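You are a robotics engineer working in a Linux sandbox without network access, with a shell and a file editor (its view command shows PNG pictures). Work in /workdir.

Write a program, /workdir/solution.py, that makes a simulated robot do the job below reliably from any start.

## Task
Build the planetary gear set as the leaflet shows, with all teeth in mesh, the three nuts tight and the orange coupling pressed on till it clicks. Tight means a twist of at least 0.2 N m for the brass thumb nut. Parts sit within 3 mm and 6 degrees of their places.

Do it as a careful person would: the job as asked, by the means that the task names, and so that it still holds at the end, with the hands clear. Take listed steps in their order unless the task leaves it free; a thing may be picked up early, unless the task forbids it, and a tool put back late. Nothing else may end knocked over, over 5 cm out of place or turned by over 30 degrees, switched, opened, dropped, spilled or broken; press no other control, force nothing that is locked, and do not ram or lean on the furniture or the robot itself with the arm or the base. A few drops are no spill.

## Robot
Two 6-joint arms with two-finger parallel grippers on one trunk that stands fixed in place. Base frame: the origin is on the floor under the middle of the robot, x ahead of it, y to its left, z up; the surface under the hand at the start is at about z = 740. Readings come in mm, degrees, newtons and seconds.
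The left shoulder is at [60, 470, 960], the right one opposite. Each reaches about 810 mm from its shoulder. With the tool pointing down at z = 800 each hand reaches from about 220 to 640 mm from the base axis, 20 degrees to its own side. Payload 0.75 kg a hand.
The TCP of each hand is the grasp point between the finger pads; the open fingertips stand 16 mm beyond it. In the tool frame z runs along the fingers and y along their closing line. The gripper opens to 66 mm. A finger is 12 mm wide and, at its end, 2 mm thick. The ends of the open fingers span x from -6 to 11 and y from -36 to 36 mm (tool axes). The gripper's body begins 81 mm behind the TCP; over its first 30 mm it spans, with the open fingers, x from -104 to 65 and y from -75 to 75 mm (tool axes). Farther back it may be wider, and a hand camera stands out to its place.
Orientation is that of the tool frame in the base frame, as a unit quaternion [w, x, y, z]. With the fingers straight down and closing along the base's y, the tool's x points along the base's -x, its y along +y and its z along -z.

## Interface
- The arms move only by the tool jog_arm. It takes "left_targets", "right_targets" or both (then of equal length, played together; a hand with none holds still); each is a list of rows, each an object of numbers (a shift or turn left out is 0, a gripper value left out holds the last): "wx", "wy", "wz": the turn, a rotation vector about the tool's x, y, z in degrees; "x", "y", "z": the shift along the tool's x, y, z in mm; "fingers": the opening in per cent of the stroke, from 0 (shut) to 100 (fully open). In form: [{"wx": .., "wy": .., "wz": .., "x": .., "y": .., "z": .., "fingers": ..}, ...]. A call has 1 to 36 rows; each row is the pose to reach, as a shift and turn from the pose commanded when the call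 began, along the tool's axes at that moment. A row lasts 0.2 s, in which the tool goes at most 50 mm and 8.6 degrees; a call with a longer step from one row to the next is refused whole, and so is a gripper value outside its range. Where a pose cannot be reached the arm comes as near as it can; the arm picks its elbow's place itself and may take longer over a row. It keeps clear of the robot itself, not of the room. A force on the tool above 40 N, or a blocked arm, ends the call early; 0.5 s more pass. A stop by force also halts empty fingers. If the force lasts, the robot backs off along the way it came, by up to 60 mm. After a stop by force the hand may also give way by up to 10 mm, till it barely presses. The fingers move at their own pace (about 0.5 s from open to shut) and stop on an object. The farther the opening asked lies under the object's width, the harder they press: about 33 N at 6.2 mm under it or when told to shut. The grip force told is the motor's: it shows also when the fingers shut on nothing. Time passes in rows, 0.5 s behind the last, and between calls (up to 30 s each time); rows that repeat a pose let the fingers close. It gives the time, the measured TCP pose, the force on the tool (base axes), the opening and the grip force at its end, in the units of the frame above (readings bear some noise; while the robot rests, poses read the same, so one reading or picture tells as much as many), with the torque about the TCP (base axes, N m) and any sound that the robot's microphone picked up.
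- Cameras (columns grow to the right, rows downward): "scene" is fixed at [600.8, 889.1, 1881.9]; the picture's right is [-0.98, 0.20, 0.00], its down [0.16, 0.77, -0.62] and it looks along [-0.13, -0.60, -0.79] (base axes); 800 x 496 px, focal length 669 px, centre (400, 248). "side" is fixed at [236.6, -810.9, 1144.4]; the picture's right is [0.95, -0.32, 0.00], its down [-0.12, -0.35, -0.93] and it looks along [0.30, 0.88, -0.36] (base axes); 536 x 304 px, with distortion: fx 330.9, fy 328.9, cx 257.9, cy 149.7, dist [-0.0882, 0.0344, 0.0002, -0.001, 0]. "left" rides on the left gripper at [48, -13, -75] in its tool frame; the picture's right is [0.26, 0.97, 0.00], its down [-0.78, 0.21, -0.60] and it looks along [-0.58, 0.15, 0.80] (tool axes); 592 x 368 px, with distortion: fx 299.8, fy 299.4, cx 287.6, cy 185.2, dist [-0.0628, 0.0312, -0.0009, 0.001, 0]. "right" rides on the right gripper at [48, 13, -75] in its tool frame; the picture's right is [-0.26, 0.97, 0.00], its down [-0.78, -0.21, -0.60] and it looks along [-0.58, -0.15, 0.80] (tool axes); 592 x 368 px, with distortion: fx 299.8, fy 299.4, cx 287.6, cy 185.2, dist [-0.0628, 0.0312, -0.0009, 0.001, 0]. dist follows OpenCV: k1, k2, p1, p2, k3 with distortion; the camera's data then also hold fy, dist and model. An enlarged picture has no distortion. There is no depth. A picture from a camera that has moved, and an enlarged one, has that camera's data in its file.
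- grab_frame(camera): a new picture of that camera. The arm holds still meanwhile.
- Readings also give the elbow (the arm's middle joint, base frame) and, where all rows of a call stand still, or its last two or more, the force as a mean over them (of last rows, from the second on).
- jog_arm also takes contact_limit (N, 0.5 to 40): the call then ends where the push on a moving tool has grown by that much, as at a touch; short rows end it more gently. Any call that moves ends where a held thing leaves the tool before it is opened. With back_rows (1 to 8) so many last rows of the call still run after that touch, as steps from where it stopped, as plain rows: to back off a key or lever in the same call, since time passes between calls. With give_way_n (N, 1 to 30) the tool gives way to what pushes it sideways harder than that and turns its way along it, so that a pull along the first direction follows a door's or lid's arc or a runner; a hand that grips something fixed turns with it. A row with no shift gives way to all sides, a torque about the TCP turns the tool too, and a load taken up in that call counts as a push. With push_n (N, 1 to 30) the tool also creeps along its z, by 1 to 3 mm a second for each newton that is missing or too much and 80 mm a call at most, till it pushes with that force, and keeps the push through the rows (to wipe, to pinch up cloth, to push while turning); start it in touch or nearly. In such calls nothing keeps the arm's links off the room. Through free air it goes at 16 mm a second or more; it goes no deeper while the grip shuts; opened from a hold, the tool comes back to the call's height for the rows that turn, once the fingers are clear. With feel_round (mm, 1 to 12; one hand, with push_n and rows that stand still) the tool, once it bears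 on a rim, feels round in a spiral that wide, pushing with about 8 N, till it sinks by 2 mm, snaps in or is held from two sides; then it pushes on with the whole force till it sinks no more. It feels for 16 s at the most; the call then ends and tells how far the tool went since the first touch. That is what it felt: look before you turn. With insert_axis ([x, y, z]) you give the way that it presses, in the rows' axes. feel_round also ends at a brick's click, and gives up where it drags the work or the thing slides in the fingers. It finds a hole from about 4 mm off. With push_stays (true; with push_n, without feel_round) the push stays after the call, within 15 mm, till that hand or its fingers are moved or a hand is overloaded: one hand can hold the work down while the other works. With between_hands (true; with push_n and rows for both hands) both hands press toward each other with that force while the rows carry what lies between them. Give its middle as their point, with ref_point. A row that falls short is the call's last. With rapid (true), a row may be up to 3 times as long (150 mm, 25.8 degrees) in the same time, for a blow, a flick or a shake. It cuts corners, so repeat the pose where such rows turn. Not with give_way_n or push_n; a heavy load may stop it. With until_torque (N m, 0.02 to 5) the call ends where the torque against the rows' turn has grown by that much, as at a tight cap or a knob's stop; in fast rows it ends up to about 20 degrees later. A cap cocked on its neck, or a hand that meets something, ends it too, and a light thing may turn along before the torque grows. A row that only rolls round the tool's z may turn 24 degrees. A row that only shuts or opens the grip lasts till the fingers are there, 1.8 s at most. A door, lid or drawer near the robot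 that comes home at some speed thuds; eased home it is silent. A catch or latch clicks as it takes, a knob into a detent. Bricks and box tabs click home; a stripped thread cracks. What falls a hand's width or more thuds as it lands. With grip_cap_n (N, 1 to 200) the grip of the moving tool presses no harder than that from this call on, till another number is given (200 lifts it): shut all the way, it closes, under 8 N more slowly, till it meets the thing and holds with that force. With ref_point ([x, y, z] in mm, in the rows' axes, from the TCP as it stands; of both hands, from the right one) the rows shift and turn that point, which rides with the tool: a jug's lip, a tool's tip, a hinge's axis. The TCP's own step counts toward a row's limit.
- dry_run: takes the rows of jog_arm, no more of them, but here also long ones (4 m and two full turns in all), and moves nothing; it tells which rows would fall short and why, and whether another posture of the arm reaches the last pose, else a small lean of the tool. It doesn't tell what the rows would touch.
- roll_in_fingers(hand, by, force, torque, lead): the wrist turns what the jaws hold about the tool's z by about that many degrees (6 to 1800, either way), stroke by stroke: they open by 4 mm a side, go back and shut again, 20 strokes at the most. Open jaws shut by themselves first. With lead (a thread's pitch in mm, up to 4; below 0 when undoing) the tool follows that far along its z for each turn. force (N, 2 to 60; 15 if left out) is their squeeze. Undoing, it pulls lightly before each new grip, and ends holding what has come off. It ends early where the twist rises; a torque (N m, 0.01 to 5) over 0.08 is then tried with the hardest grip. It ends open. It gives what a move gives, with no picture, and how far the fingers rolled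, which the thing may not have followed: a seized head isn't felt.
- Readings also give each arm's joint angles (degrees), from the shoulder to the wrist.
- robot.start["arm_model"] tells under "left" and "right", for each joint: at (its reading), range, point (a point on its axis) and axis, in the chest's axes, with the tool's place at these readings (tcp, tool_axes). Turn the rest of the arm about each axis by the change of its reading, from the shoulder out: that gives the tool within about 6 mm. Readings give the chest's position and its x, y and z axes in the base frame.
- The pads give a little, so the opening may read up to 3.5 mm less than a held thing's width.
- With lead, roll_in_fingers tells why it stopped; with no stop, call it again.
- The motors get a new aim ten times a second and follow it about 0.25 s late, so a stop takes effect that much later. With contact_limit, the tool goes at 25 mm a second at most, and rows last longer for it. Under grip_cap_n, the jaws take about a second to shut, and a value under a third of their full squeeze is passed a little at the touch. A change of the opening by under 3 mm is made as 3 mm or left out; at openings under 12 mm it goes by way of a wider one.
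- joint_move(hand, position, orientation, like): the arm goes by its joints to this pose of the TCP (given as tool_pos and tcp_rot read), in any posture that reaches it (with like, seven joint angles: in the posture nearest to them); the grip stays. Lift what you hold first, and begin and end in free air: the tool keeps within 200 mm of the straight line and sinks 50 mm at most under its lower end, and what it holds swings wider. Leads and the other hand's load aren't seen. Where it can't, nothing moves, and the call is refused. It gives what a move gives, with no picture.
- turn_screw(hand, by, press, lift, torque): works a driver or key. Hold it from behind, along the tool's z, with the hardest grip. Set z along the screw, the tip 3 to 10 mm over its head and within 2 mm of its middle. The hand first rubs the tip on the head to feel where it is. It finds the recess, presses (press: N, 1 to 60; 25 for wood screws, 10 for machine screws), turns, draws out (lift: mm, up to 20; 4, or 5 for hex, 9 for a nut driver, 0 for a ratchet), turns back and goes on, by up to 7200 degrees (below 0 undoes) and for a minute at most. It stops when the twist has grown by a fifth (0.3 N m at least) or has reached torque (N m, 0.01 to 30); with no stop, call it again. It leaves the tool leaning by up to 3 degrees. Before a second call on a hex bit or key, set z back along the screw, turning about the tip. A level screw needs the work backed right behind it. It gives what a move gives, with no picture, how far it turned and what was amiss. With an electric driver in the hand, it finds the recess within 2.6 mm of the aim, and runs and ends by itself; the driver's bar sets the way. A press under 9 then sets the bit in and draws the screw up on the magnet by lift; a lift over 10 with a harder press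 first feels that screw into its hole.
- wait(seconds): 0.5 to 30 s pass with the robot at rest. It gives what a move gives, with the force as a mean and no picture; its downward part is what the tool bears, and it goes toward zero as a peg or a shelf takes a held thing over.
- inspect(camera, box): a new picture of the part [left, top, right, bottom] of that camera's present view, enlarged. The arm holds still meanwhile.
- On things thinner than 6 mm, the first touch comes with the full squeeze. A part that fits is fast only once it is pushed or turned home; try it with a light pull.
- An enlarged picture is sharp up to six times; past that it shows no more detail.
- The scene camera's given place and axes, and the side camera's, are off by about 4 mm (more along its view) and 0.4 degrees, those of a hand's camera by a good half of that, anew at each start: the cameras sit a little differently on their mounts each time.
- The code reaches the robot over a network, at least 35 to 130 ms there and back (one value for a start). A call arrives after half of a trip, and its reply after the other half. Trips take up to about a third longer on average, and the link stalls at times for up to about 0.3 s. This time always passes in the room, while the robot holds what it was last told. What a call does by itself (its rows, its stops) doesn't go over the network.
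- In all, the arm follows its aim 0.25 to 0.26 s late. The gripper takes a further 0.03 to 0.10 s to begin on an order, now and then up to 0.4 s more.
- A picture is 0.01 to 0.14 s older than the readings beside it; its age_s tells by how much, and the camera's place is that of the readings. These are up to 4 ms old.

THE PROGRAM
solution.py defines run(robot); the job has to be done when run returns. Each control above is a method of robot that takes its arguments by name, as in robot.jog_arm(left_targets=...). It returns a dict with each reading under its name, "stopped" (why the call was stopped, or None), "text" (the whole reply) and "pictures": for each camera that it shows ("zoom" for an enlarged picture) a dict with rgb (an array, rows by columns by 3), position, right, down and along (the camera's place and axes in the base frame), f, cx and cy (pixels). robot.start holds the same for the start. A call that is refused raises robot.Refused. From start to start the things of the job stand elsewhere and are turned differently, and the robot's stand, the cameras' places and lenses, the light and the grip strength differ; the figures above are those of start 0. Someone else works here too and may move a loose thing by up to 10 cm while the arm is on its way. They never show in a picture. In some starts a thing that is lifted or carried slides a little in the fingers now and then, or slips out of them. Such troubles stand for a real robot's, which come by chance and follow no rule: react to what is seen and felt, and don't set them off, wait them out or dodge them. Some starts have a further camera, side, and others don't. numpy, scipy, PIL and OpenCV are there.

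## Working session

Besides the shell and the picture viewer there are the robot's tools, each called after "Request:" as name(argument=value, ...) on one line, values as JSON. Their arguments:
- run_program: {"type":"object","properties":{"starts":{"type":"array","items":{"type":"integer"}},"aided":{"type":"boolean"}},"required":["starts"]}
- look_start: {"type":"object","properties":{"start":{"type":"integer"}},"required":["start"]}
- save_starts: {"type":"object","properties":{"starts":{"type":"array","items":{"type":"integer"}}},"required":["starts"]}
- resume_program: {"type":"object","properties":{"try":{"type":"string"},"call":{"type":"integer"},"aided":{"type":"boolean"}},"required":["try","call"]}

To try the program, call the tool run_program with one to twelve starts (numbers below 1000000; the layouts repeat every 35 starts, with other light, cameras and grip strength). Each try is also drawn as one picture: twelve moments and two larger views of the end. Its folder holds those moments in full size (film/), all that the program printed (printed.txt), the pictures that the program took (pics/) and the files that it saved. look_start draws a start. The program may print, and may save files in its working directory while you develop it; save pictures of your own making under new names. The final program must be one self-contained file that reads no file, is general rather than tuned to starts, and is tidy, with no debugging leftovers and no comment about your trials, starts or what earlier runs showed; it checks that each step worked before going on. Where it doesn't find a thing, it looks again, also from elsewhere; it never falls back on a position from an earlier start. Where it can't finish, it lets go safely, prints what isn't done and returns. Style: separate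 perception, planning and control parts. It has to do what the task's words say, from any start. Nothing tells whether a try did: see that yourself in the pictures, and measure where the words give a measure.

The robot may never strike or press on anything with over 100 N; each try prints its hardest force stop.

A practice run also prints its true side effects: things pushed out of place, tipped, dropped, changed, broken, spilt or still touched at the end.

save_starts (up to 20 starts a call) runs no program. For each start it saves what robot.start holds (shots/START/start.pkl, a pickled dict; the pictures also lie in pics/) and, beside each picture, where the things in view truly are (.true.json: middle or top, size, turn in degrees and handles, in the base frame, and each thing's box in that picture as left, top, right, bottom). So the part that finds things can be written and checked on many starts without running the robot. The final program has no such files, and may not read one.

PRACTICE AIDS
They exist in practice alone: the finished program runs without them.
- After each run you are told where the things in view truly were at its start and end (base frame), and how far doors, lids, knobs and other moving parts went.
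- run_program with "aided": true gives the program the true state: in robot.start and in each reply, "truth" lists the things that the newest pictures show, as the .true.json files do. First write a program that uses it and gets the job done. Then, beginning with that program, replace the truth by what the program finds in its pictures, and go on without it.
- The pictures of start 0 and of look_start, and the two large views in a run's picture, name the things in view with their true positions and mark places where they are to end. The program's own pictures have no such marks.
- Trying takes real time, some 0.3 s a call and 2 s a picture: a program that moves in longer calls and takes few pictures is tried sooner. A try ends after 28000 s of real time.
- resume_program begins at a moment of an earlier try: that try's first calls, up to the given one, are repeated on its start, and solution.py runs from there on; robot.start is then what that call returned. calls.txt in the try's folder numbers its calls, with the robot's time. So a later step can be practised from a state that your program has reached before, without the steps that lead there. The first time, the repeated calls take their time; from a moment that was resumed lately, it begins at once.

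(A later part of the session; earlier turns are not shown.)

Request:
run_program(starts=[137,108,129,76,78,80,81,82,83,84,85,86])

```text
start 137: the program ran to its end; ended at 1708 s after 1088 calls; force stops 32, the hardest at 40 N; side effects: none; picture: runs/049_start137/film.png
truly, at the start (base frame, mm): gear housing middle [555.0, 8.0, 790.0], turned -90.0 degrees; large bearing middle [355.0, 365.0, 746.0], turned -64.0 degrees; planet carrier middle [705.0, 341.0, 762.0], turned 30.0 degrees; planet pin middle [528.0, 207.0, 756.0], turned -85.0 degrees; bronze bush middle [317.0, 104.0, 749.0], turned -151.0 degrees; planet gear middle [370.0, 16.0, 748.0], turned -36.0 degrees; planet pin middle [546.0, 389.0, 756.0], turned 90.0 degrees; bronze bush middle [344.0, 152.0, 749.0], turned -45.0 degrees; planet gear middle [514.0, 309.0, 748.0], turned 62.0 degrees; planet pin middle [393.0, 68.0, 756.0], turned -145.0 degrees; bronze bush middle [606.0, 440.0, 749.0], turned 113.0 degrees; planet gear middle [408.0, 113.0, 748.0], turned -26.0 degrees; ring gear middle [601.0, -210.0, 749.0], turned 87.0 degrees; sun gear shaft middle [441.0, 256.0, 775.0], turned 39.0 degrees; carrier top middle [745.0, -317.0, 745.0], turned -92.0 degrees; housing cover middle [426.0, -189.0, 756.0], turned -73.0 degrees
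truly, at the end (base frame, mm): gear housing middle [440.0, -136.0, 790.0], turned -91.0 degrees; large bearing middle [440.0, -140.0, 776.0], turned -136.0 degrees; planet carrier middle [446.0, -144.0, 793.0], turned -30.0 degrees; planet pin middle [414.0, -155.0, 802.0], turned -140.0 degrees; bronze bush middle [414.0, -154.0, 803.0], turned -175.0 degrees; planet gear middle [414.0, -155.0, 804.0], turned -42.0 degrees; bronze bush middle [440.0, -110.0, 803.0], turned -96.0 degrees; planet gear middle [466.0, -155.0, 804.0], turned -18.0 degrees; planet pin middle [466.0, -155.0, 803.0], turned -170.0 degrees; planet gear middle [440.0, -110.0, 804.0], turned -43.0 degrees; ring gear middle [449.0, -145.0, 803.0], turned 149.0 degrees; sun gear shaft middle [440.0, -140.0, 831.0], turned 5.0 degrees; carrier top middle [446.0, -144.0, 816.0], turned -31.0 degrees; housing cover middle [440.0, -130.0, 828.0], turned -90.0 degrees; small bearing middle [439.0, -140.0, 844.0], turned 104.0 degrees; brass thumb nut middle [440.0, -74.0, 838.0], turned -11.0 degrees
Trying again: the large bearing caught on its way in.
The gear set is built.

start 108: the program ran to its end; ended at 1786 s after 1151 calls; force stops 26, the hardest at 40 N; side effects: none; picture: runs/049_start108/film.png
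truly, at the start (base frame, mm): gear housing middle [573.0, 16.0, 790.0], turned 94.0 degrees; large bearing middle [345.0, 217.0, 746.0], turned 165.0 degrees; planet carrier middle [713.0, 355.0, 762.0], turned -19.0 degrees; planet pin middle [397.0, 156.0, 756.0], turned 144.0 degrees; bronze bush middle [346.0, -6.0, 749.0], turned -172.0 degrees; planet gear middle [376.0, 49.0, 748.0], turned -63.0 degrees; planet pin middle [688.0, 95.0, 756.0], turned 115.0 degrees; bronze bush middle [470.0, 315.0, 749.0], turned -25.0 degrees; planet gear middle [480.0, 265.0, 748.0], turned -82.0 degrees; planet pin middle [520.0, 129.0, 756.0], turned 79.0 degrees; bronze bush middle [465.0, 384.0, 749.0], turned 22.0 degrees; planet gear middle [521.0, 411.0, 748.0], turned 25.0 degrees; ring gear middle [585.0, -199.0, 749.0], turned -109.0 degrees; sun gear shaft middle [486.0, 204.0, 775.0], turned 114.0 degrees; carrier top middle [753.0, -325.0, 745.0], turned 154.0 degrees; housing cover middle [386.0, -244.0, 756.0], turned -80.0 degrees
truly, at the end (base frame, mm): gear housing middle [410.0, -154.0, 790.0], turned 104.0 degrees; large bearing middle [409.0, -150.0, 776.0], turned -172.0 degrees; planet carrier middle [411.0, -157.0, 793.0], turned -80.0 degrees; planet pin middle [415.0, -179.0, 802.0], turned 88.0 degrees; bronze bush middle [432.0, -130.0, 803.0], turned 171.0 degrees; planet gear middle [432.0, -130.0, 804.0], turned -81.0 degrees; planet pin middle [381.0, -139.0, 802.0], turned 55.0 degrees; bronze bush middle [381.0, -139.0, 803.0], turned -96.0 degrees; planet gear middle [416.0, -179.0, 804.0], turned -82.0 degrees; planet pin middle [432.0, -130.0, 802.0], turned 46.0 degrees; bronze bush middle [415.0, -179.0, 803.0], turned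 -15.0 degrees; planet gear middle [381.0, -140.0, 804.0], turned -83.0 degrees; ring gear middle [400.0, -147.0, 803.0], turned -16.0 degrees; sun gear shaft middle [410.0, -150.0, 831.0], turned 93.0 degrees; carrier top middle [403.0, -147.0, 816.0], turned 161.0 degrees; housing cover middle [400.0, -147.0, 828.0], turned -16.0 degrees
Trying again: the large bearing caught on its way in.
Trying again: the planet pin does not sit in its place.
Trying again: the sun gear shaft caught on its way in.
Trying again: the fingers missed the carrier top.
Trying again: the small bearing caught on its way in.
Trying again: the thumb nut slipped out of the fingers.
The gear set is built.

start 129: the program ran to its end; ended at 1377 s after 893 calls; force stops 5, the hardest at 40 N; side effects: none; picture: runs/049_start129/film.png
truly, at the start (base frame, mm): gear housing middle [508.0, 100.0, 790.0], turned -18.0 degrees; large bearing middle [439.0, 249.0, 746.0], turned -74.0 degrees; planet carrier middle [659.0, 401.0, 762.0], turned 80.0 degrees; planet pin middle [483.0, 342.0, 756.0], turned -7.0 degrees; bronze bush middle [694.0, 478.0, 749.0], turned 41.0 degrees; planet gear middle [275.0, 210.0, 748.0], turned 42.0 degrees; planet pin middle [369.0, 131.0, 756.0], turned 6.0 degrees; bronze bush middle [416.0, 317.0, 749.0], turned 119.0 degrees; planet gear middle [451.0, 400.0, 748.0], turned -26.0 degrees; planet pin middle [642.0, 248.0, 756.0], turned -106.0 degrees; bronze bush middle [404.0, 508.0, 749.0], turned 108.0 degrees; planet gear middle [485.0, 486.0, 748.0], turned -97.0 degrees; ring gear middle [504.0, -105.0, 749.0], turned -92.0 degrees; sun gear shaft middle [336.0, 230.0, 775.0], turned -105.0 degrees; carrier top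 middle [569.0, -284.0, 745.0], turned 168.0 degrees; housing cover middle [330.0, -137.0, 756.0], turned 82.0 degrees
truly, at the end (base frame, mm): gear housing middle [445.0, 159.0, 790.0], turned -17.0 degrees; large bearing middle [449.0, 158.0, 776.0], turned -82.0 degrees; planet carrier middle [454.0, 163.0, 793.0], turned 42.0 degrees; planet pin middle [455.0, 128.0, 802.0], turned -36.0 degrees; bronze bush middle [420.0, 167.0, 803.0], turned 14.0 degrees; planet gear middle [471.0, 178.0, 804.0], turned 128.0 degrees; planet pin middle [471.0, 178.0, 802.0], turned 20.0 degrees; bronze bush middle [471.0, 178.0, 803.0], turned 108.0 degrees; planet gear middle [420.0, 167.0, 804.0], turned -63.0 degrees; planet pin middle [420.0, 167.0, 802.0], turned -96.0 degrees; bronze bush middle [455.0, 129.0, 803.0], turned 61.0 degrees; planet gear middle [455.0, 128.0, 804.0], turned -134.0 degrees; ring gear middle [440.0, 160.0, 803.0], turned -17.0 degrees; sun gear shaft middle [449.0, 158.0, 831.0], turned -117.0 degrees; carrier top middle [442.0, 160.0, 816.0], turned 162.0 degrees; housing cover middle [451.0, 148.0, 828.0], turned 103.0 degrees
Trying again: the small bearing slipped out of the fingers.
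Trying again: the small bearing slipped out of the fingers.
The gear set is built.

start 76: the program ran to its end; ended at 1565 s after 990 calls; force stops 8, the hardest at 40 N; side effects: none; picture: runs/049_start76/film.png
truly, at the start (base frame, mm): gear housing middle [504.0, 49.0, 790.0], turned -94.0 degrees; large bearing middle [677.0, 280.0, 746.0], turned 130.0 degrees; planet carrier middle [434.0, 302.0, 762.0], turned -37.0 degrees; planet pin middle [274.0, 216.0, 756.0], turned 70.0 degrees; bronze bush middle [626.0, 128.0, 749.0], turned -93.0 degrees; planet gear middle [301.0, 429.0, 748.0], turned 25.0 degrees; planet pin middle [359.0, 220.0, 756.0], turned -73.0 degrees; bronze bush middle [373.0, 69.0, 749.0], turned 49.0 degrees; planet gear middle [342.0, 282.0, 748.0], turned 69.0 degrees; planet pin middle [397.0, 166.0, 756.0], turned 81.0 degrees; bronze bush middle [274.0, 331.0, 749.0], turned 65.0 degrees; planet gear middle [465.0, 206.0, 748.0], turned -160.0 degrees; ring gear middle [572.0, -165.0, 749.0], turned 0.0 degrees; sun gear shaft middle [266.0, 29.0, 775.0], turned 47.0 degrees; carrier top middle [518.0, -408.0, 745.0], turned -37.0 degrees; housing cover middle [388.0, -160.0, 756.0], turned -88.0 degrees
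truly, at the end (base frame, mm): gear housing middle [397.0, 134.0, 790.0], turned -93.0 degrees; large bearing middle [397.0, 130.0, 776.0], turned 117.0 degrees; planet carrier middle [403.0, 126.0, 793.0], turned -33.0 degrees; planet pin middle [370.0, 116.0, 802.0], turned 52.0 degrees; bronze bush middle [370.0, 116.0, 803.0], turned -124.0 degrees; planet gear middle [370.0, 116.0, 804.0], turned 29.0 degrees; planet pin middle [398.0, 160.0, 802.0], turned -89.0 degrees; bronze bush middle [421.0, 114.0, 803.0], turned 83.0 degrees; planet gear middle [398.0, 160.0, 804.0], turned 27.0 degrees; planet pin middle [421.0, 113.0, 802.0], turned 76.0 degrees; bronze bush middle [398.0, 160.0, 803.0], turned 37.0 degrees; planet gear middle [421.0, 113.0, 804.0], turned 172.0 degrees; ring gear middle [405.0, 124.0, 803.0], turned 147.0 degrees; sun gear shaft middle [396.0, 130.0, 831.0], turned 73.0 degrees; carrier top middle [396.0, 138.0, 816.0], turned 87.0 degrees; housing cover middle [397.0, 140.0, 828.0], turned -93.0 degrees
Trying again: the thumb nut is not where it was.
The gear set is built.

start 78: the program ran to its end; ended at 1568 s after 1027 calls; force stops 4, the hardest at 40 N; side effects: none; picture: runs/049_start78/film.png
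truly, at the start (base frame, mm): gear housing middle [447.0, 3.0, 790.0], turned -88.0 degrees; large bearing middle [308.0, -9.0, 746.0], turned 106.0 degrees; planet carrier middle [725.0, 218.0, 762.0], turned 172.0 degrees; planet pin middle [603.0, 233.0, 756.0], turned 167.0 degrees; bronze bush middle [270.0, 96.0, 749.0], turned 109.0 degrees; planet gear middle [290.0, 361.0, 748.0], turned 3.0 degrees; planet pin middle [568.0, 65.0, 756.0], turned 91.0 degrees; bronze bush middle [321.0, 162.0, 749.0], turned 172.0 degrees; planet gear middle [516.0, 460.0, 748.0], turned 7.0 degrees; planet pin middle [511.0, 129.0, 756.0], turned 42.0 degrees; bronze bush middle [384.0, 188.0, 749.0], turned 34.0 degrees; planet gear middle [464.0, 154.0, 748.0], turned 158.0 degrees; ring gear middle [532.0, -184.0, 749.0], turned -92.0 degrees; sun gear shaft middle [320.0, -81.0, 775.0], turned 176.0 degrees; carrier top middle [508.0, -423.0, 745.0], turned -48.0 degrees; housing cover middle [355.0, -201.0, 756.0], turned -97.0 degrees
truly, at the end (base frame, mm): gear housing middle [398.0, 137.0, 790.0], turned -89.0 degrees; large bearing middle [398.0, 132.0, 776.0], turned 106.0 degrees; planet carrier middle [393.0, 128.0, 793.0], turned -143.0 degrees; planet pin middle [375.0, 114.0, 802.0], turned 144.0 degrees; bronze bush middle [395.0, 162.0, 803.0], turned 102.0 degrees; planet gear middle [375.0, 115.0, 804.0], turned 20.0 degrees; planet pin middle [395.0, 162.0, 802.0], turned 116.0 degrees; bronze bush middle [375.0, 114.0, 803.0], turned 152.0 degrees; planet gear middle [426.0, 120.0, 804.0], turned -51.0 degrees; planet pin middle [426.0, 120.0, 802.0], turned 42.0 degrees; bronze bush middle [426.0, 120.0, 803.0], turned 31.0 degrees; planet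 gear middle [395.0, 162.0, 804.0], turned 141.0 degrees; ring gear middle [397.0, 143.0, 803.0], turned -89.0 degrees; sun gear shaft middle [398.0, 132.0, 831.0], turned -163.0 degrees; carrier top middle [406.0, 129.0, 816.0], turned -24.0 degrees; housing cover middle [398.0, 142.0, 828.0], turned -89.0 degrees
Trying again: the large bearing caught on its way in.
Trying again: the fingers missed the thumb nut.
The gear set is built.

start 80: the program ran to its end; ended at 1354 s after 859 calls; force stops 3, the hardest at 40 N; side effects: none; picture: runs/049_start80/film.png
truly, at the start (base frame, mm): gear housing middle [472.0, 23.0, 790.0], turned -86.0 degrees; large bearing middle [438.0, 204.0, 746.0], turned 54.0 degrees; planet carrier middle [717.0, 413.0, 762.0], turned 180.0 degrees; planet pin middle [606.0, 47.0, 756.0], turned 14.0 degrees; bronze bush middle [635.0, 357.0, 749.0], turned 129.0 degrees; planet gear middle [342.0, 119.0, 748.0], turned 43.0 degrees; planet pin middle [448.0, 296.0, 756.0], turned 42.0 degrees; bronze bush middle [641.0, 267.0, 749.0], turned 144.0 degrees; planet gear middle [327.0, 40.0, 748.0], turned 138.0 degrees; planet pin middle [635.0, 30.0, 756.0], turned -104.0 degrees; bronze bush middle [487.0, 516.0, 749.0], turned -110.0 degrees; planet gear middle [416.0, 407.0, 748.0], turned -51.0 degrees; ring gear middle [512.0, -171.0, 749.0], turned 172.0 degrees; sun gear shaft middle [271.0, 149.0, 775.0], turned -106.0 degrees; carrier top middle [444.0, -366.0, 745.0], turned 107.0 degrees; housing cover middle [330.0, -160.0, 756.0], turned -84.0 degrees
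truly, at the end (base frame, mm): gear housing middle [391.0, 134.0, 790.0], turned -87.0 degrees; large bearing middle [391.0, 130.0, 776.0], turned 48.0 degrees; planet carrier middle [391.0, 138.0, 793.0], turned 94.0 degrees; planet pin middle [389.0, 160.0, 802.0], turned -30.0 degrees; bronze bush middle [389.0, 160.0, 803.0], turned 97.0 degrees; planet gear middle [366.0, 114.0, 804.0], turned 105.0 degrees; planet pin middle [418.0, 117.0, 802.0], turned 22.0 degrees; bronze bush middle [366.0, 114.0, 803.0], turned 115.0 degrees; planet gear middle [389.0, 160.0, 804.0], turned 177.0 degrees; planet pin middle [367.0, 113.0, 802.0], turned 150.0 degrees; bronze bush middle [418.0, 117.0, 803.0], turned -162.0 degrees; planet gear middle [418.0, 117.0, 804.0], turned -87.0 degrees; ring gear middle [391.0, 140.0, 803.0], turned -87.0 degrees; sun gear shaft middle [392.0, 130.0, 831.0], turned -86.0 degrees; carrier top middle [385.0, 126.0, 816.0], turned -147.0 degrees; housing cover middle [391.0, 140.0, 828.0], turned -87.0 degrees
Trying again: the planet carrier slipped out of the fingers.
The gear set is built.

start 81: the program ran to its end; ended at 1366 s after 873 calls; force stops 1, the hardest at 40 N; side effects: none; picture: runs/049_start81/film.png
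truly, at the start (base frame, mm): gear housing middle [485.0, 154.0, 790.0], turned -90.0 degrees; large bearing middle [446.0, 497.0, 746.0], turned 9.0 degrees; planet carrier middle [341.0, 597.0, 762.0], turned 70.0 degrees; planet pin middle [593.0, 365.0, 756.0], turned -38.0 degrees; bronze bush middle [369.0, 159.0, 749.0], turned -1.0 degrees; planet gear middle [325.0, 511.0, 748.0], turned 30.0 degrees; planet pin middle [587.0, 200.0, 756.0], turned 141.0 degrees; bronze bush middle [626.0, 114.0, 749.0], turned -24.0 degrees; planet gear middle [295.0, 236.0, 748.0], turned -74.0 degrees; planet pin middle [396.0, 413.0, 756.0], turned 60.0 degrees; bronze bush middle [342.0, 457.0, 749.0], turned -28.0 degrees; planet gear middle [481.0, 338.0, 748.0], turned 71.0 degrees; ring gear middle [537.0, -40.0, 749.0], turned -87.0 degrees; sun gear shaft middle [310.0, 170.0, 775.0], turned 167.0 degrees; carrier top middle [599.0, -205.0, 745.0], turned 79.0 degrees; housing cover middle [358.0, -73.0, 756.0], turned -93.0 degrees
truly, at the end (base frame, mm): gear housing middle [454.0, 175.0, 790.0], turned -89.0 degrees; large bearing middle [454.0, 171.0, 776.0], turned -33.0 degrees; planet carrier middle [461.0, 167.0, 793.0], turned -29.0 degrees; planet pin middle [454.0, 201.0, 802.0], turned -82.0 degrees; bronze bush middle [481.0, 157.0, 803.0], turned 45.0 degrees; planet gear middle [429.0, 156.0, 804.0], turned 9.0 degrees; planet pin middle [429.0, 156.0, 802.0], turned 117.0 degrees; bronze bush middle [429.0, 156.0, 803.0], turned -43.0 degrees; planet gear middle [480.0, 156.0, 804.0], turned -64.0 degrees; planet pin middle [481.0, 157.0, 802.0], turned 26.0 degrees; bronze bush middle [454.0, 201.0, 803.0], turned -69.0 degrees; planet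 gear middle [454.0, 201.0, 804.0], turned 35.0 degrees; ring gear middle [453.0, 181.0, 803.0], turned -89.0 degrees; sun gear shaft middle [454.0, 171.0, 831.0], turned 171.0 degrees; carrier top middle [449.0, 167.0, 816.0], turned -149.0 degrees; housing cover middle [454.0, 181.0, 828.0], turned -89.0 degrees
Trying again: the planet pin is not where it was.
Trying again: the bronze bush is not where it was.
Trying again: the housing cover is not where it was.
Trying again: the ring gear is not where it was.
Trying again: the thumb nut slipped out of the fingers.
The gear set is built.

start 82: the program ran to its end; ended at 1329 s after 823 calls; force stops 2, the hardest at 40 N; side effects: none; picture: runs/049_start82/film.png
truly, at the start (base frame, mm): gear housing middle [522.0, 156.0, 790.0], turned 19.0 degrees; large bearing middle [389.0, 464.0, 746.0], turned -174.0 degrees; planet carrier middle [688.0, 447.0, 762.0], turned -130.0 degrees; planet pin middle [488.0, 462.0, 756.0], turned 152.0 degrees; bronze bush middle [281.0, 344.0, 749.0], turned -68.0 degrees; planet gear middle [313.0, 217.0, 748.0], turned -81.0 degrees; planet pin middle [425.0, 411.0, 756.0], turned -173.0 degrees; bronze bush middle [323.0, 418.0, 749.0], turned -96.0 degrees; planet gear middle [333.0, 332.0, 748.0], turned 21.0 degrees; planet pin middle [295.0, 166.0, 756.0], turned 43.0 degrees; bronze bush middle [579.0, 577.0, 749.0], turned 81.0 degrees; planet gear middle [414.0, 536.0, 748.0], turned 150.0 degrees; ring gear middle [506.0, -44.0, 749.0], turned -90.0 degrees; sun gear shaft middle [278.0, 65.0, 775.0], turned 63.0 degrees; carrier top middle [501.0, -190.0, 745.0], turned 16.0 degrees; housing cover middle [355.0, -65.0, 756.0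], turned -90.0 degrees
truly, at the end (base frame, mm): gear housing middle [455.0, 191.0, 790.0], turned 14.0 degrees; large bearing middle [459.0, 191.0, 776.0], turned 154.0 degrees; planet carrier middle [452.0, 189.0, 793.0], turned -165.0 degrees; planet pin middle [466.0, 220.0, 802.0], turned 116.0 degrees; bronze bush middle [466.0, 219.0, 803.0], turned -54.0 degrees; planet gear middle [466.0, 219.0, 804.0], turned -87.0 degrees; planet pin middle [430.0, 183.0, 802.0], turned 176.0 degrees; bronze bush middle [429.0, 183.0, 803.0], turned -106.0 degrees; planet gear middle [430.0, 183.0, 804.0], turned 32.0 degrees; planet pin middle [480.0, 170.0, 802.0], turned 61.0 degrees; planet gear middle [480.0, 170.0, 804.0], turned 108.0 degrees; ring gear middle [449.0, 190.0, 803.0], turned 14.0 degrees; sun gear shaft middle [458.0, 191.0, 831.0], turned 93.0 degrees; carrier top middle [460.0, 198.0, 816.0], turned 75.0 degrees; housing cover middle [461.0, 201.0, 828.0], turned -106.0 degrees; small bearing middle [459.0, 191.0, 844.0], turned 23.0 degrees
The gear set is built.

start 83: the program ran to its end; ended at 1357 s after 887 calls; force stops 0; side effects: none; picture: runs/049_start83/film.png
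truly, at the start (base frame, mm): gear housing middle [506.0, 130.0, 790.0], turned 89.0 degrees; large bearing middle [337.0, 349.0, 746.0], turned -33.0 degrees; planet carrier middle [638.0, 389.0, 765.0], turned 142.0 degrees; planet pin middle [609.0, 272.0, 756.0], turned 87.0 degrees; bronze bush middle [385.0, 276.0, 749.0], turned -67.0 degrees; planet gear middle [496.0, 602.0, 748.0], turned 77.0 degrees; planet pin middle [662.0, 192.0, 756.0], turned -179.0 degrees; bronze bush middle [539.0, 254.0, 749.0], turned -69.0 degrees; planet gear middle [337.0, 511.0, 748.0], turned 57.0 degrees; planet pin middle [614.0, 230.0, 756.0], turned 41.0 degrees; bronze bush middle [376.0, 216.0, 749.0], turned 119.0 degrees; planet gear middle [403.0, 429.0, 748.0], turned 120.0 degrees; ring gear middle [575.0, -35.0, 749.0], turned -90.0 degrees; sun gear shaft middle [518.0, 315.0, 775.0], turned 97.0 degrees; carrier top middle [674.0, -180.0, 745.0], turned -36.0 degrees; housing cover middle [404.0, -109.0, 756.0], turned 23.0 degrees
truly, at the end (base frame, mm): gear housing middle [483.0, 171.0, 790.0], turned 89.0 degrees; large bearing middle [484.0, 175.0, 776.0], turned -44.0 degrees; planet carrier middle [477.0, 178.0, 793.0], turned 148.0 degrees; planet pin middle [459.0, 190.0, 802.0], turned 69.0 degrees; bronze bush middle [482.0, 145.0, 803.0], turned -105.0 degrees; planet gear middle [482.0, 145.0, 804.0], turned 20.0 degrees; planet pin middle [483.0, 144.0, 802.0], turned 170.0 degrees; bronze bush middle [459.0, 190.0, 803.0], turned -78.0 degrees; planet gear middle [511.0, 189.0, 804.0], turned 45.0 degrees; planet pin middle [510.0, 189.0, 802.0], turned 47.0 degrees; bronze bush middle [510.0, 189.0, 803.0], turned 153.0 degrees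; planet gear middle [459.0, 191.0, 804.0], turned 93.0 degrees; ring gear middle [475.0, 180.0, 803.0], turned -31.0 degrees; sun gear shaft middle [484.0, 175.0, 831.0], turned 81.0 degrees; carrier top middle [491.0, 178.0, 816.0], turned 27.0 degrees; housing cover middle [484.0, 165.0, 828.0], turned 89.0 degrees
The gear set is built.

start 84: the program ran to its end; ended at 1488 s after 944 calls; force stops 0; side effects: none; picture: runs/049_start84/film.png
truly, at the start (base frame, mm): gear housing middle [456.0, 91.0, 790.0], turned 83.0 degrees; large bearing middle [469.0, 314.0, 746.0], turned 87.0 degrees; planet carrier middle [578.0, 534.0, 762.0], turned 180.0 degrees; planet pin middle [317.0, 342.0, 756.0], turned -105.0 degrees; bronze bush middle [433.0, 380.0, 749.0], turned -28.0 degrees; planet gear middle [460.0, 560.0, 748.0], turned 174.0 degrees; planet pin middle [602.0, 188.0, 756.0], turned -23.0 degrees; bronze bush middle [685.0, 406.0, 749.0], turned -161.0 degrees; planet gear middle [374.0, 304.0, 748.0], turned -110.0 degrees; planet pin middle [402.0, 443.0, 756.0], turned -55.0 degrees; bronze bush middle [302.0, 383.0, 749.0], turned -179.0 degrees; planet gear middle [475.0, 437.0, 748.0], turned -178.0 degrees; ring gear middle [538.0, -135.0, 749.0], turned -61.0 degrees; sun gear shaft middle [292.0, 16.0, 775.0], turned 51.0 degrees; carrier top middle [610.0, -278.0, 745.0], turned -80.0 degrees; housing cover middle [355.0, -115.0, 756.0], turned -90.0 degrees
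truly, at the end (base frame, mm): gear housing middle [439.0, 112.0, 790.0], turned 85.0 degrees; large bearing middle [439.0, 116.0, 776.0], turned 66.0 degrees; planet carrier middle [433.0, 120.0, 793.0], turned 143.0 degrees; planet pin middle [467.0, 128.0, 802.0], turned -134.0 degrees; bronze bush middle [415.0, 134.0, 803.0], turned -59.0 degrees; planet gear middle [435.0, 86.0, 804.0], turned 86.0 degrees; planet pin middle [436.0, 86.0, 802.0], turned -40.0 degrees; bronze bush middle [436.0, 86.0, 803.0], turned 160.0 degrees; planet gear middle [415.0, 134.0, 804.0], turned -128.0 degrees; planet pin middle [415.0, 134.0, 802.0], turned -92.0 degrees; bronze bush middle [467.0, 128.0, 803.0], turned 149.0 degrees; planet gear middle [467.0, 128.0, 804.0], turned -177.0 degrees; ring gear middle [431.0, 122.0, 803.0], turned -36.0 degrees; sun gear shaft middle [439.0, 116.0, 831.0], turned 78.0 degrees; carrier top middle [446.0, 119.0, 816.0], turned 23.0 degrees; housing cover middle [431.0, 122.0, 828.0], turned -35.0 degrees
Trying again: the planet carrier slipped out of the fingers.
Trying again: the housing cover slipped out of the fingers.
Trying again: the carrier top slipped out of the fingers.
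Trying again: the small bearing caught on its way in.
The gear set is built.

start 85: the program ran to its end; ended at 1760 s after 1140 calls; force stops 10, the hardest at 40 N; side effects: none; picture: runs/049_start85/film.png
truly, at the start (base frame, mm): gear housing middle [538.0, 95.0, 790.0], turned -87.0 degrees; large bearing middle [732.0, 420.0, 746.0], turned -34.0 degrees; planet carrier middle [483.0, 564.0, 762.0], turned 124.0 degrees; planet pin middle [371.0, 168.0, 756.0], turned -131.0 degrees; bronze bush middle [691.0, 157.0, 749.0], turned 3.0 degrees; planet gear middle [393.0, 57.0, 748.0], turned 38.0 degrees; planet pin middle [481.0, 365.0, 756.0], turned -168.0 degrees; bronze bush middle [734.0, 349.0, 749.0], turned 104.0 degrees; planet gear middle [472.0, 438.0, 748.0], turned 157.0 degrees; planet pin middle [594.0, 273.0, 756.0], turned -40.0 degrees; bronze bush middle [485.0, 287.0, 749.0], turned 5.0 degrees; planet gear middle [603.0, 556.0, 748.0], turned -82.0 degrees; ring gear middle [653.0, -111.0, 749.0], turned 179.0 degrees; sun gear shaft middle [418.0, 347.0, 775.0], turned 137.0 degrees; carrier top middle [562.0, -302.0, 745.0], turned -79.0 degrees; housing cover middle [439.0, -108.0, 756.0], turned -94.0 degrees
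truly, at the end (base frame, mm): gear housing middle [472.0, 214.0, 790.0], turned -90.0 degrees; large bearing middle [472.0, 210.0, 776.0], turned -70.0 degrees; planet carrier middle [474.0, 217.0, 793.0], turned 75.0 degrees; planet pin middle [480.0, 239.0, 802.0], turned 176.0 degrees; bronze bush middle [480.0, 239.0, 803.0], turned 29.0 degrees; planet gear middle [480.0, 239.0, 804.0], turned 11.0 degrees; bronze bush middle [443.0, 202.0, 803.0], turned 48.0 degrees; planet gear middle [493.0, 189.0, 804.0], turned 107.0 degrees; planet pin middle [494.0, 189.0, 802.0], turned -71.0 degrees; bronze bush middle [493.0, 189.0, 803.0], turned -16.0 degrees; planet gear middle [444.0, 202.0, 804.0], turned -85.0 degrees; ring gear middle [472.0, 220.0, 803.0], turned -90.0 degrees; sun gear shaft middle [472.0, 210.0, 831.0], turned 116.0 degrees; carrier top middle [474.0, 218.0, 816.0], turned 75.0 degrees; housing cover middle [472.0, 220.0, 828.0], turned -90.0 degrees; small bearing middle [472.0, 210.0, 844.0], turned -115.0 degrees
Trying again: the thumb nut is not where it was.
Trying again: the small bearing caught on its way in.
Trying again: the small bearing caught on its way in.
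Trying again: the small bearing caught on its way in.
The gear set is built.

start 86: the program ran to its end; ended at 1543 s after 903 calls; force stops 5, the hardest at 40 N; side effects: none; picture: runs/049_start86/film.png
truly, at the start (base frame, mm): gear housing middle [484.0, -35.0, 790.0], turned -84.0 degrees; large bearing middle [300.0, -51.0, 746.0], turned -62.0 degrees; planet carrier middle [548.0, 226.0, 767.0], turned -94.0 degrees; planet pin middle [362.0, 16.0, 756.0], turned 2.0 degrees; bronze bush middle [358.0, -119.0, 749.0], turned 72.0 degrees; planet gear middle [649.0, 316.0, 748.0], turned 17.0 degrees; planet pin middle [368.0, -27.0, 756.0], turned -103.0 degrees; bronze bush middle [475.0, 247.0, 749.0], turned -155.0 degrees; planet gear middle [475.0, 332.0, 748.0], turned 4.0 degrees; planet pin middle [259.0, 190.0, 756.0], turned -40.0 degrees; bronze bush middle [284.0, 89.0, 749.0], turned 88.0 degrees; planet gear middle [360.0, 224.0, 748.0], turned -44.0 degrees; ring gear middle [509.0, -230.0, 749.0], turned -89.0 degrees; sun gear shaft middle [272.0, 22.0, 775.0], turned -61.0 degrees; carrier top middle [608.0, -378.0, 745.0], turned -114.0 degrees; housing cover middle [336.0, -247.0, 756.0], turned -70.0 degrees
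truly, at the end (base frame, mm): gear housing middle [407.0, -67.0, 790.0], turned -85.0 degrees; large bearing middle [408.0, -80.0, 781.0], turned -101.0 degrees; planet carrier middle [403.0, -80.0, 799.0], turned -129.0 degrees; planet pin middle [444.0, -69.0, 778.0], turned 14.0 degrees; bronze bush middle [389.0, -94.0, 813.0], turned 74.0 degrees; planet gear middle [425.0, -48.0, 791.0], turned -98.0 degrees; planet pin middle [389.0, -94.0, 813.0], turned -118.0 degrees; bronze bush middle [438.0, -51.0, 780.0], turned -140.0 degrees; planet gear middle [430.0, 78.0, 748.0], turned 45.0 degrees; planet pin middle [393.0, -43.0, 800.0], turned 0.0 degrees; bronze bush middle [393.0, -42.0, 800.0], turned 115.0 degrees; planet gear middle [360.0, 224.0, 748.0], turned -44.0 degrees; ring gear middle [509.0, -230.0, 749.0], turned -89.0 degrees; sun gear shaft middle [272.0, 22.0, 775.0], turned -61.0 degrees; carrier top middle [608.0, -378.0, 745.0], turned -114.0 degrees; housing cover middle [336.0, -247.0, 756.0], turned -70.0 degrees
Trying again: the planet gear caught on its way in.
Trying again: the planet gear does not sit in its place.
Trying again: the planet gear caught on its way in.
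Trying again: the planet gear caught on its way in.
Trying again: the planet gear caught on its way in.
Trying again: the planet gear caught on its way in.
Trying again: the planet gear caught on its way in.
Trying again: the planet gear caught on its way in.
Trying again: the planet gear caught on its way in.
Trying again: the planet gear caught on its way in.
Stopping: too many mishaps.
Not mounted: planet gear, ring gear, sun gear shaft, carrier top, housing cover, small bearing, thumb nut, orange coupling.
```

```bash
cd /workdir; grep -n "MOUNT\|MISHAP\|CARRY\|DRAG" runs/049_start86/log.txt | cut -c1-170 | head -40
```

```text
68:  93  143.6 CARRY left planet pin (360 14) cost 0.2 head -57 lean 0 -> (270 -20)
76: 109  179.6 CARRY right bronze bush (359 -118) cost 0.6 head 65 lean 0 -> (400 -350)
84: 125  211.8 CARRY right planet pin (365 -30) cost 1.0 head 85 lean 0 -> (340 -360)
92: 139  240.0 CARRY right large bearing (301 -50) cost 1.2 head 90 lean 0 -> (440 -410)
99: 153  265.5 DRAG right gear housing (485 -37) cost 9.4 head 98 lean 0 -> (401 -70) side 1
111: 193  321.7 MOUNT right large bearing (441 -410) cost 4.0 head 9 lean 0 -> (408 -70)
122: 214  352.4 MOUNT left planet carrier (547 231) cost 3.8 head -11 lean 24 -> (408 -70)
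141: 242  392.5 MOUNT right planet pin (343 -358) cost 0.0 head 22 lean 0 -> (385 -88)
150: 261  423.6 MOUNT right planet pin (272 -21) cost 0.1 head 65 lean 0 -> (437 -82)
160: 280  448.0 MOUNT left planet pin (258 189) cost 2.8 head -85 lean 12 -> (406 -41)
174: 304  486.8 MOUNT right bronze bush (401 -349) cost 0.3 head 20 lean 0 -> (383 -86)
187: 328  522.3 MOUNT right bronze bush (282 88) cost 1.3 head 38 lean 6 -> (406 -41)
202: 353  555.2 MOUNT left bronze bush (473 245) cost 4.9 head 16 lean 24 -> (435 -85)
225: 384  608.9 MOUNT left planet gear (648 313) cost 1.8 head -15 lean 12 -> (407 -40)
255: 420  672.2 !! MISHAP the planet gear caught on its way in
259: 428  687.6 MOUNT left planet gear (433 78) cost 1.8 head -46 lean 12 -> (407 -40)
295: 474  757.1 !! MISHAP the planet gear does not sit in its place
346: 569  936.9 MOUNT left planet gear (474 330) cost 2.0 head -4 lean 12 -> (407 -39)
375: 606  998.9 !! MISHAP the planet gear caught on its way in
379: 614 1014.3 MOUNT left planet gear (432 78) cost 1.8 head -47 lean 12 -> (408 -40)
413: 653 1074.8 !! MISHAP the planet gear caught on its way in
418: 664 1101.2 MOUNT left planet gear (463 87) cost 1.8 head -29 lean 12 -> (407 -40)
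448: 703 1165.2 !! MISHAP the planet gear caught on its way in
453: 714 1190.1 MOUNT left planet gear (430 80) cost 2.0 head -62 lean 12 -> (404 -40)
477: 745 1243.1 !! MISHAP the planet gear caught on its way in
482: 756 1269.5 MOUNT left planet gear (461 88) cost 2.1 head -74 lean 12 -> (406 -40)
503: 785 1314.1 !! MISHAP the planet gear caught on its way in
509: 796 1339.3 MOUNT left planet gear (461 90) cost 2.5 head -88 lean 12 -> (405 -40)
528: 820 1379.0 !! MISHAP the planet gear caught on its way in
533: 831 1405.3 MOUNT left planet gear (461 90) cost 2.5 head -43 lean 12 -> (405 -40)
552: 856 1445.9 !! MISHAP the planet gear caught on its way in
557: 867 1473.2 MOUNT left planet gear (461 89) cost 2.6 head -29 lean 12 -> (405 -40)
580: 894 1522.6 !! MISHAP the planet gear caught on its way in
```

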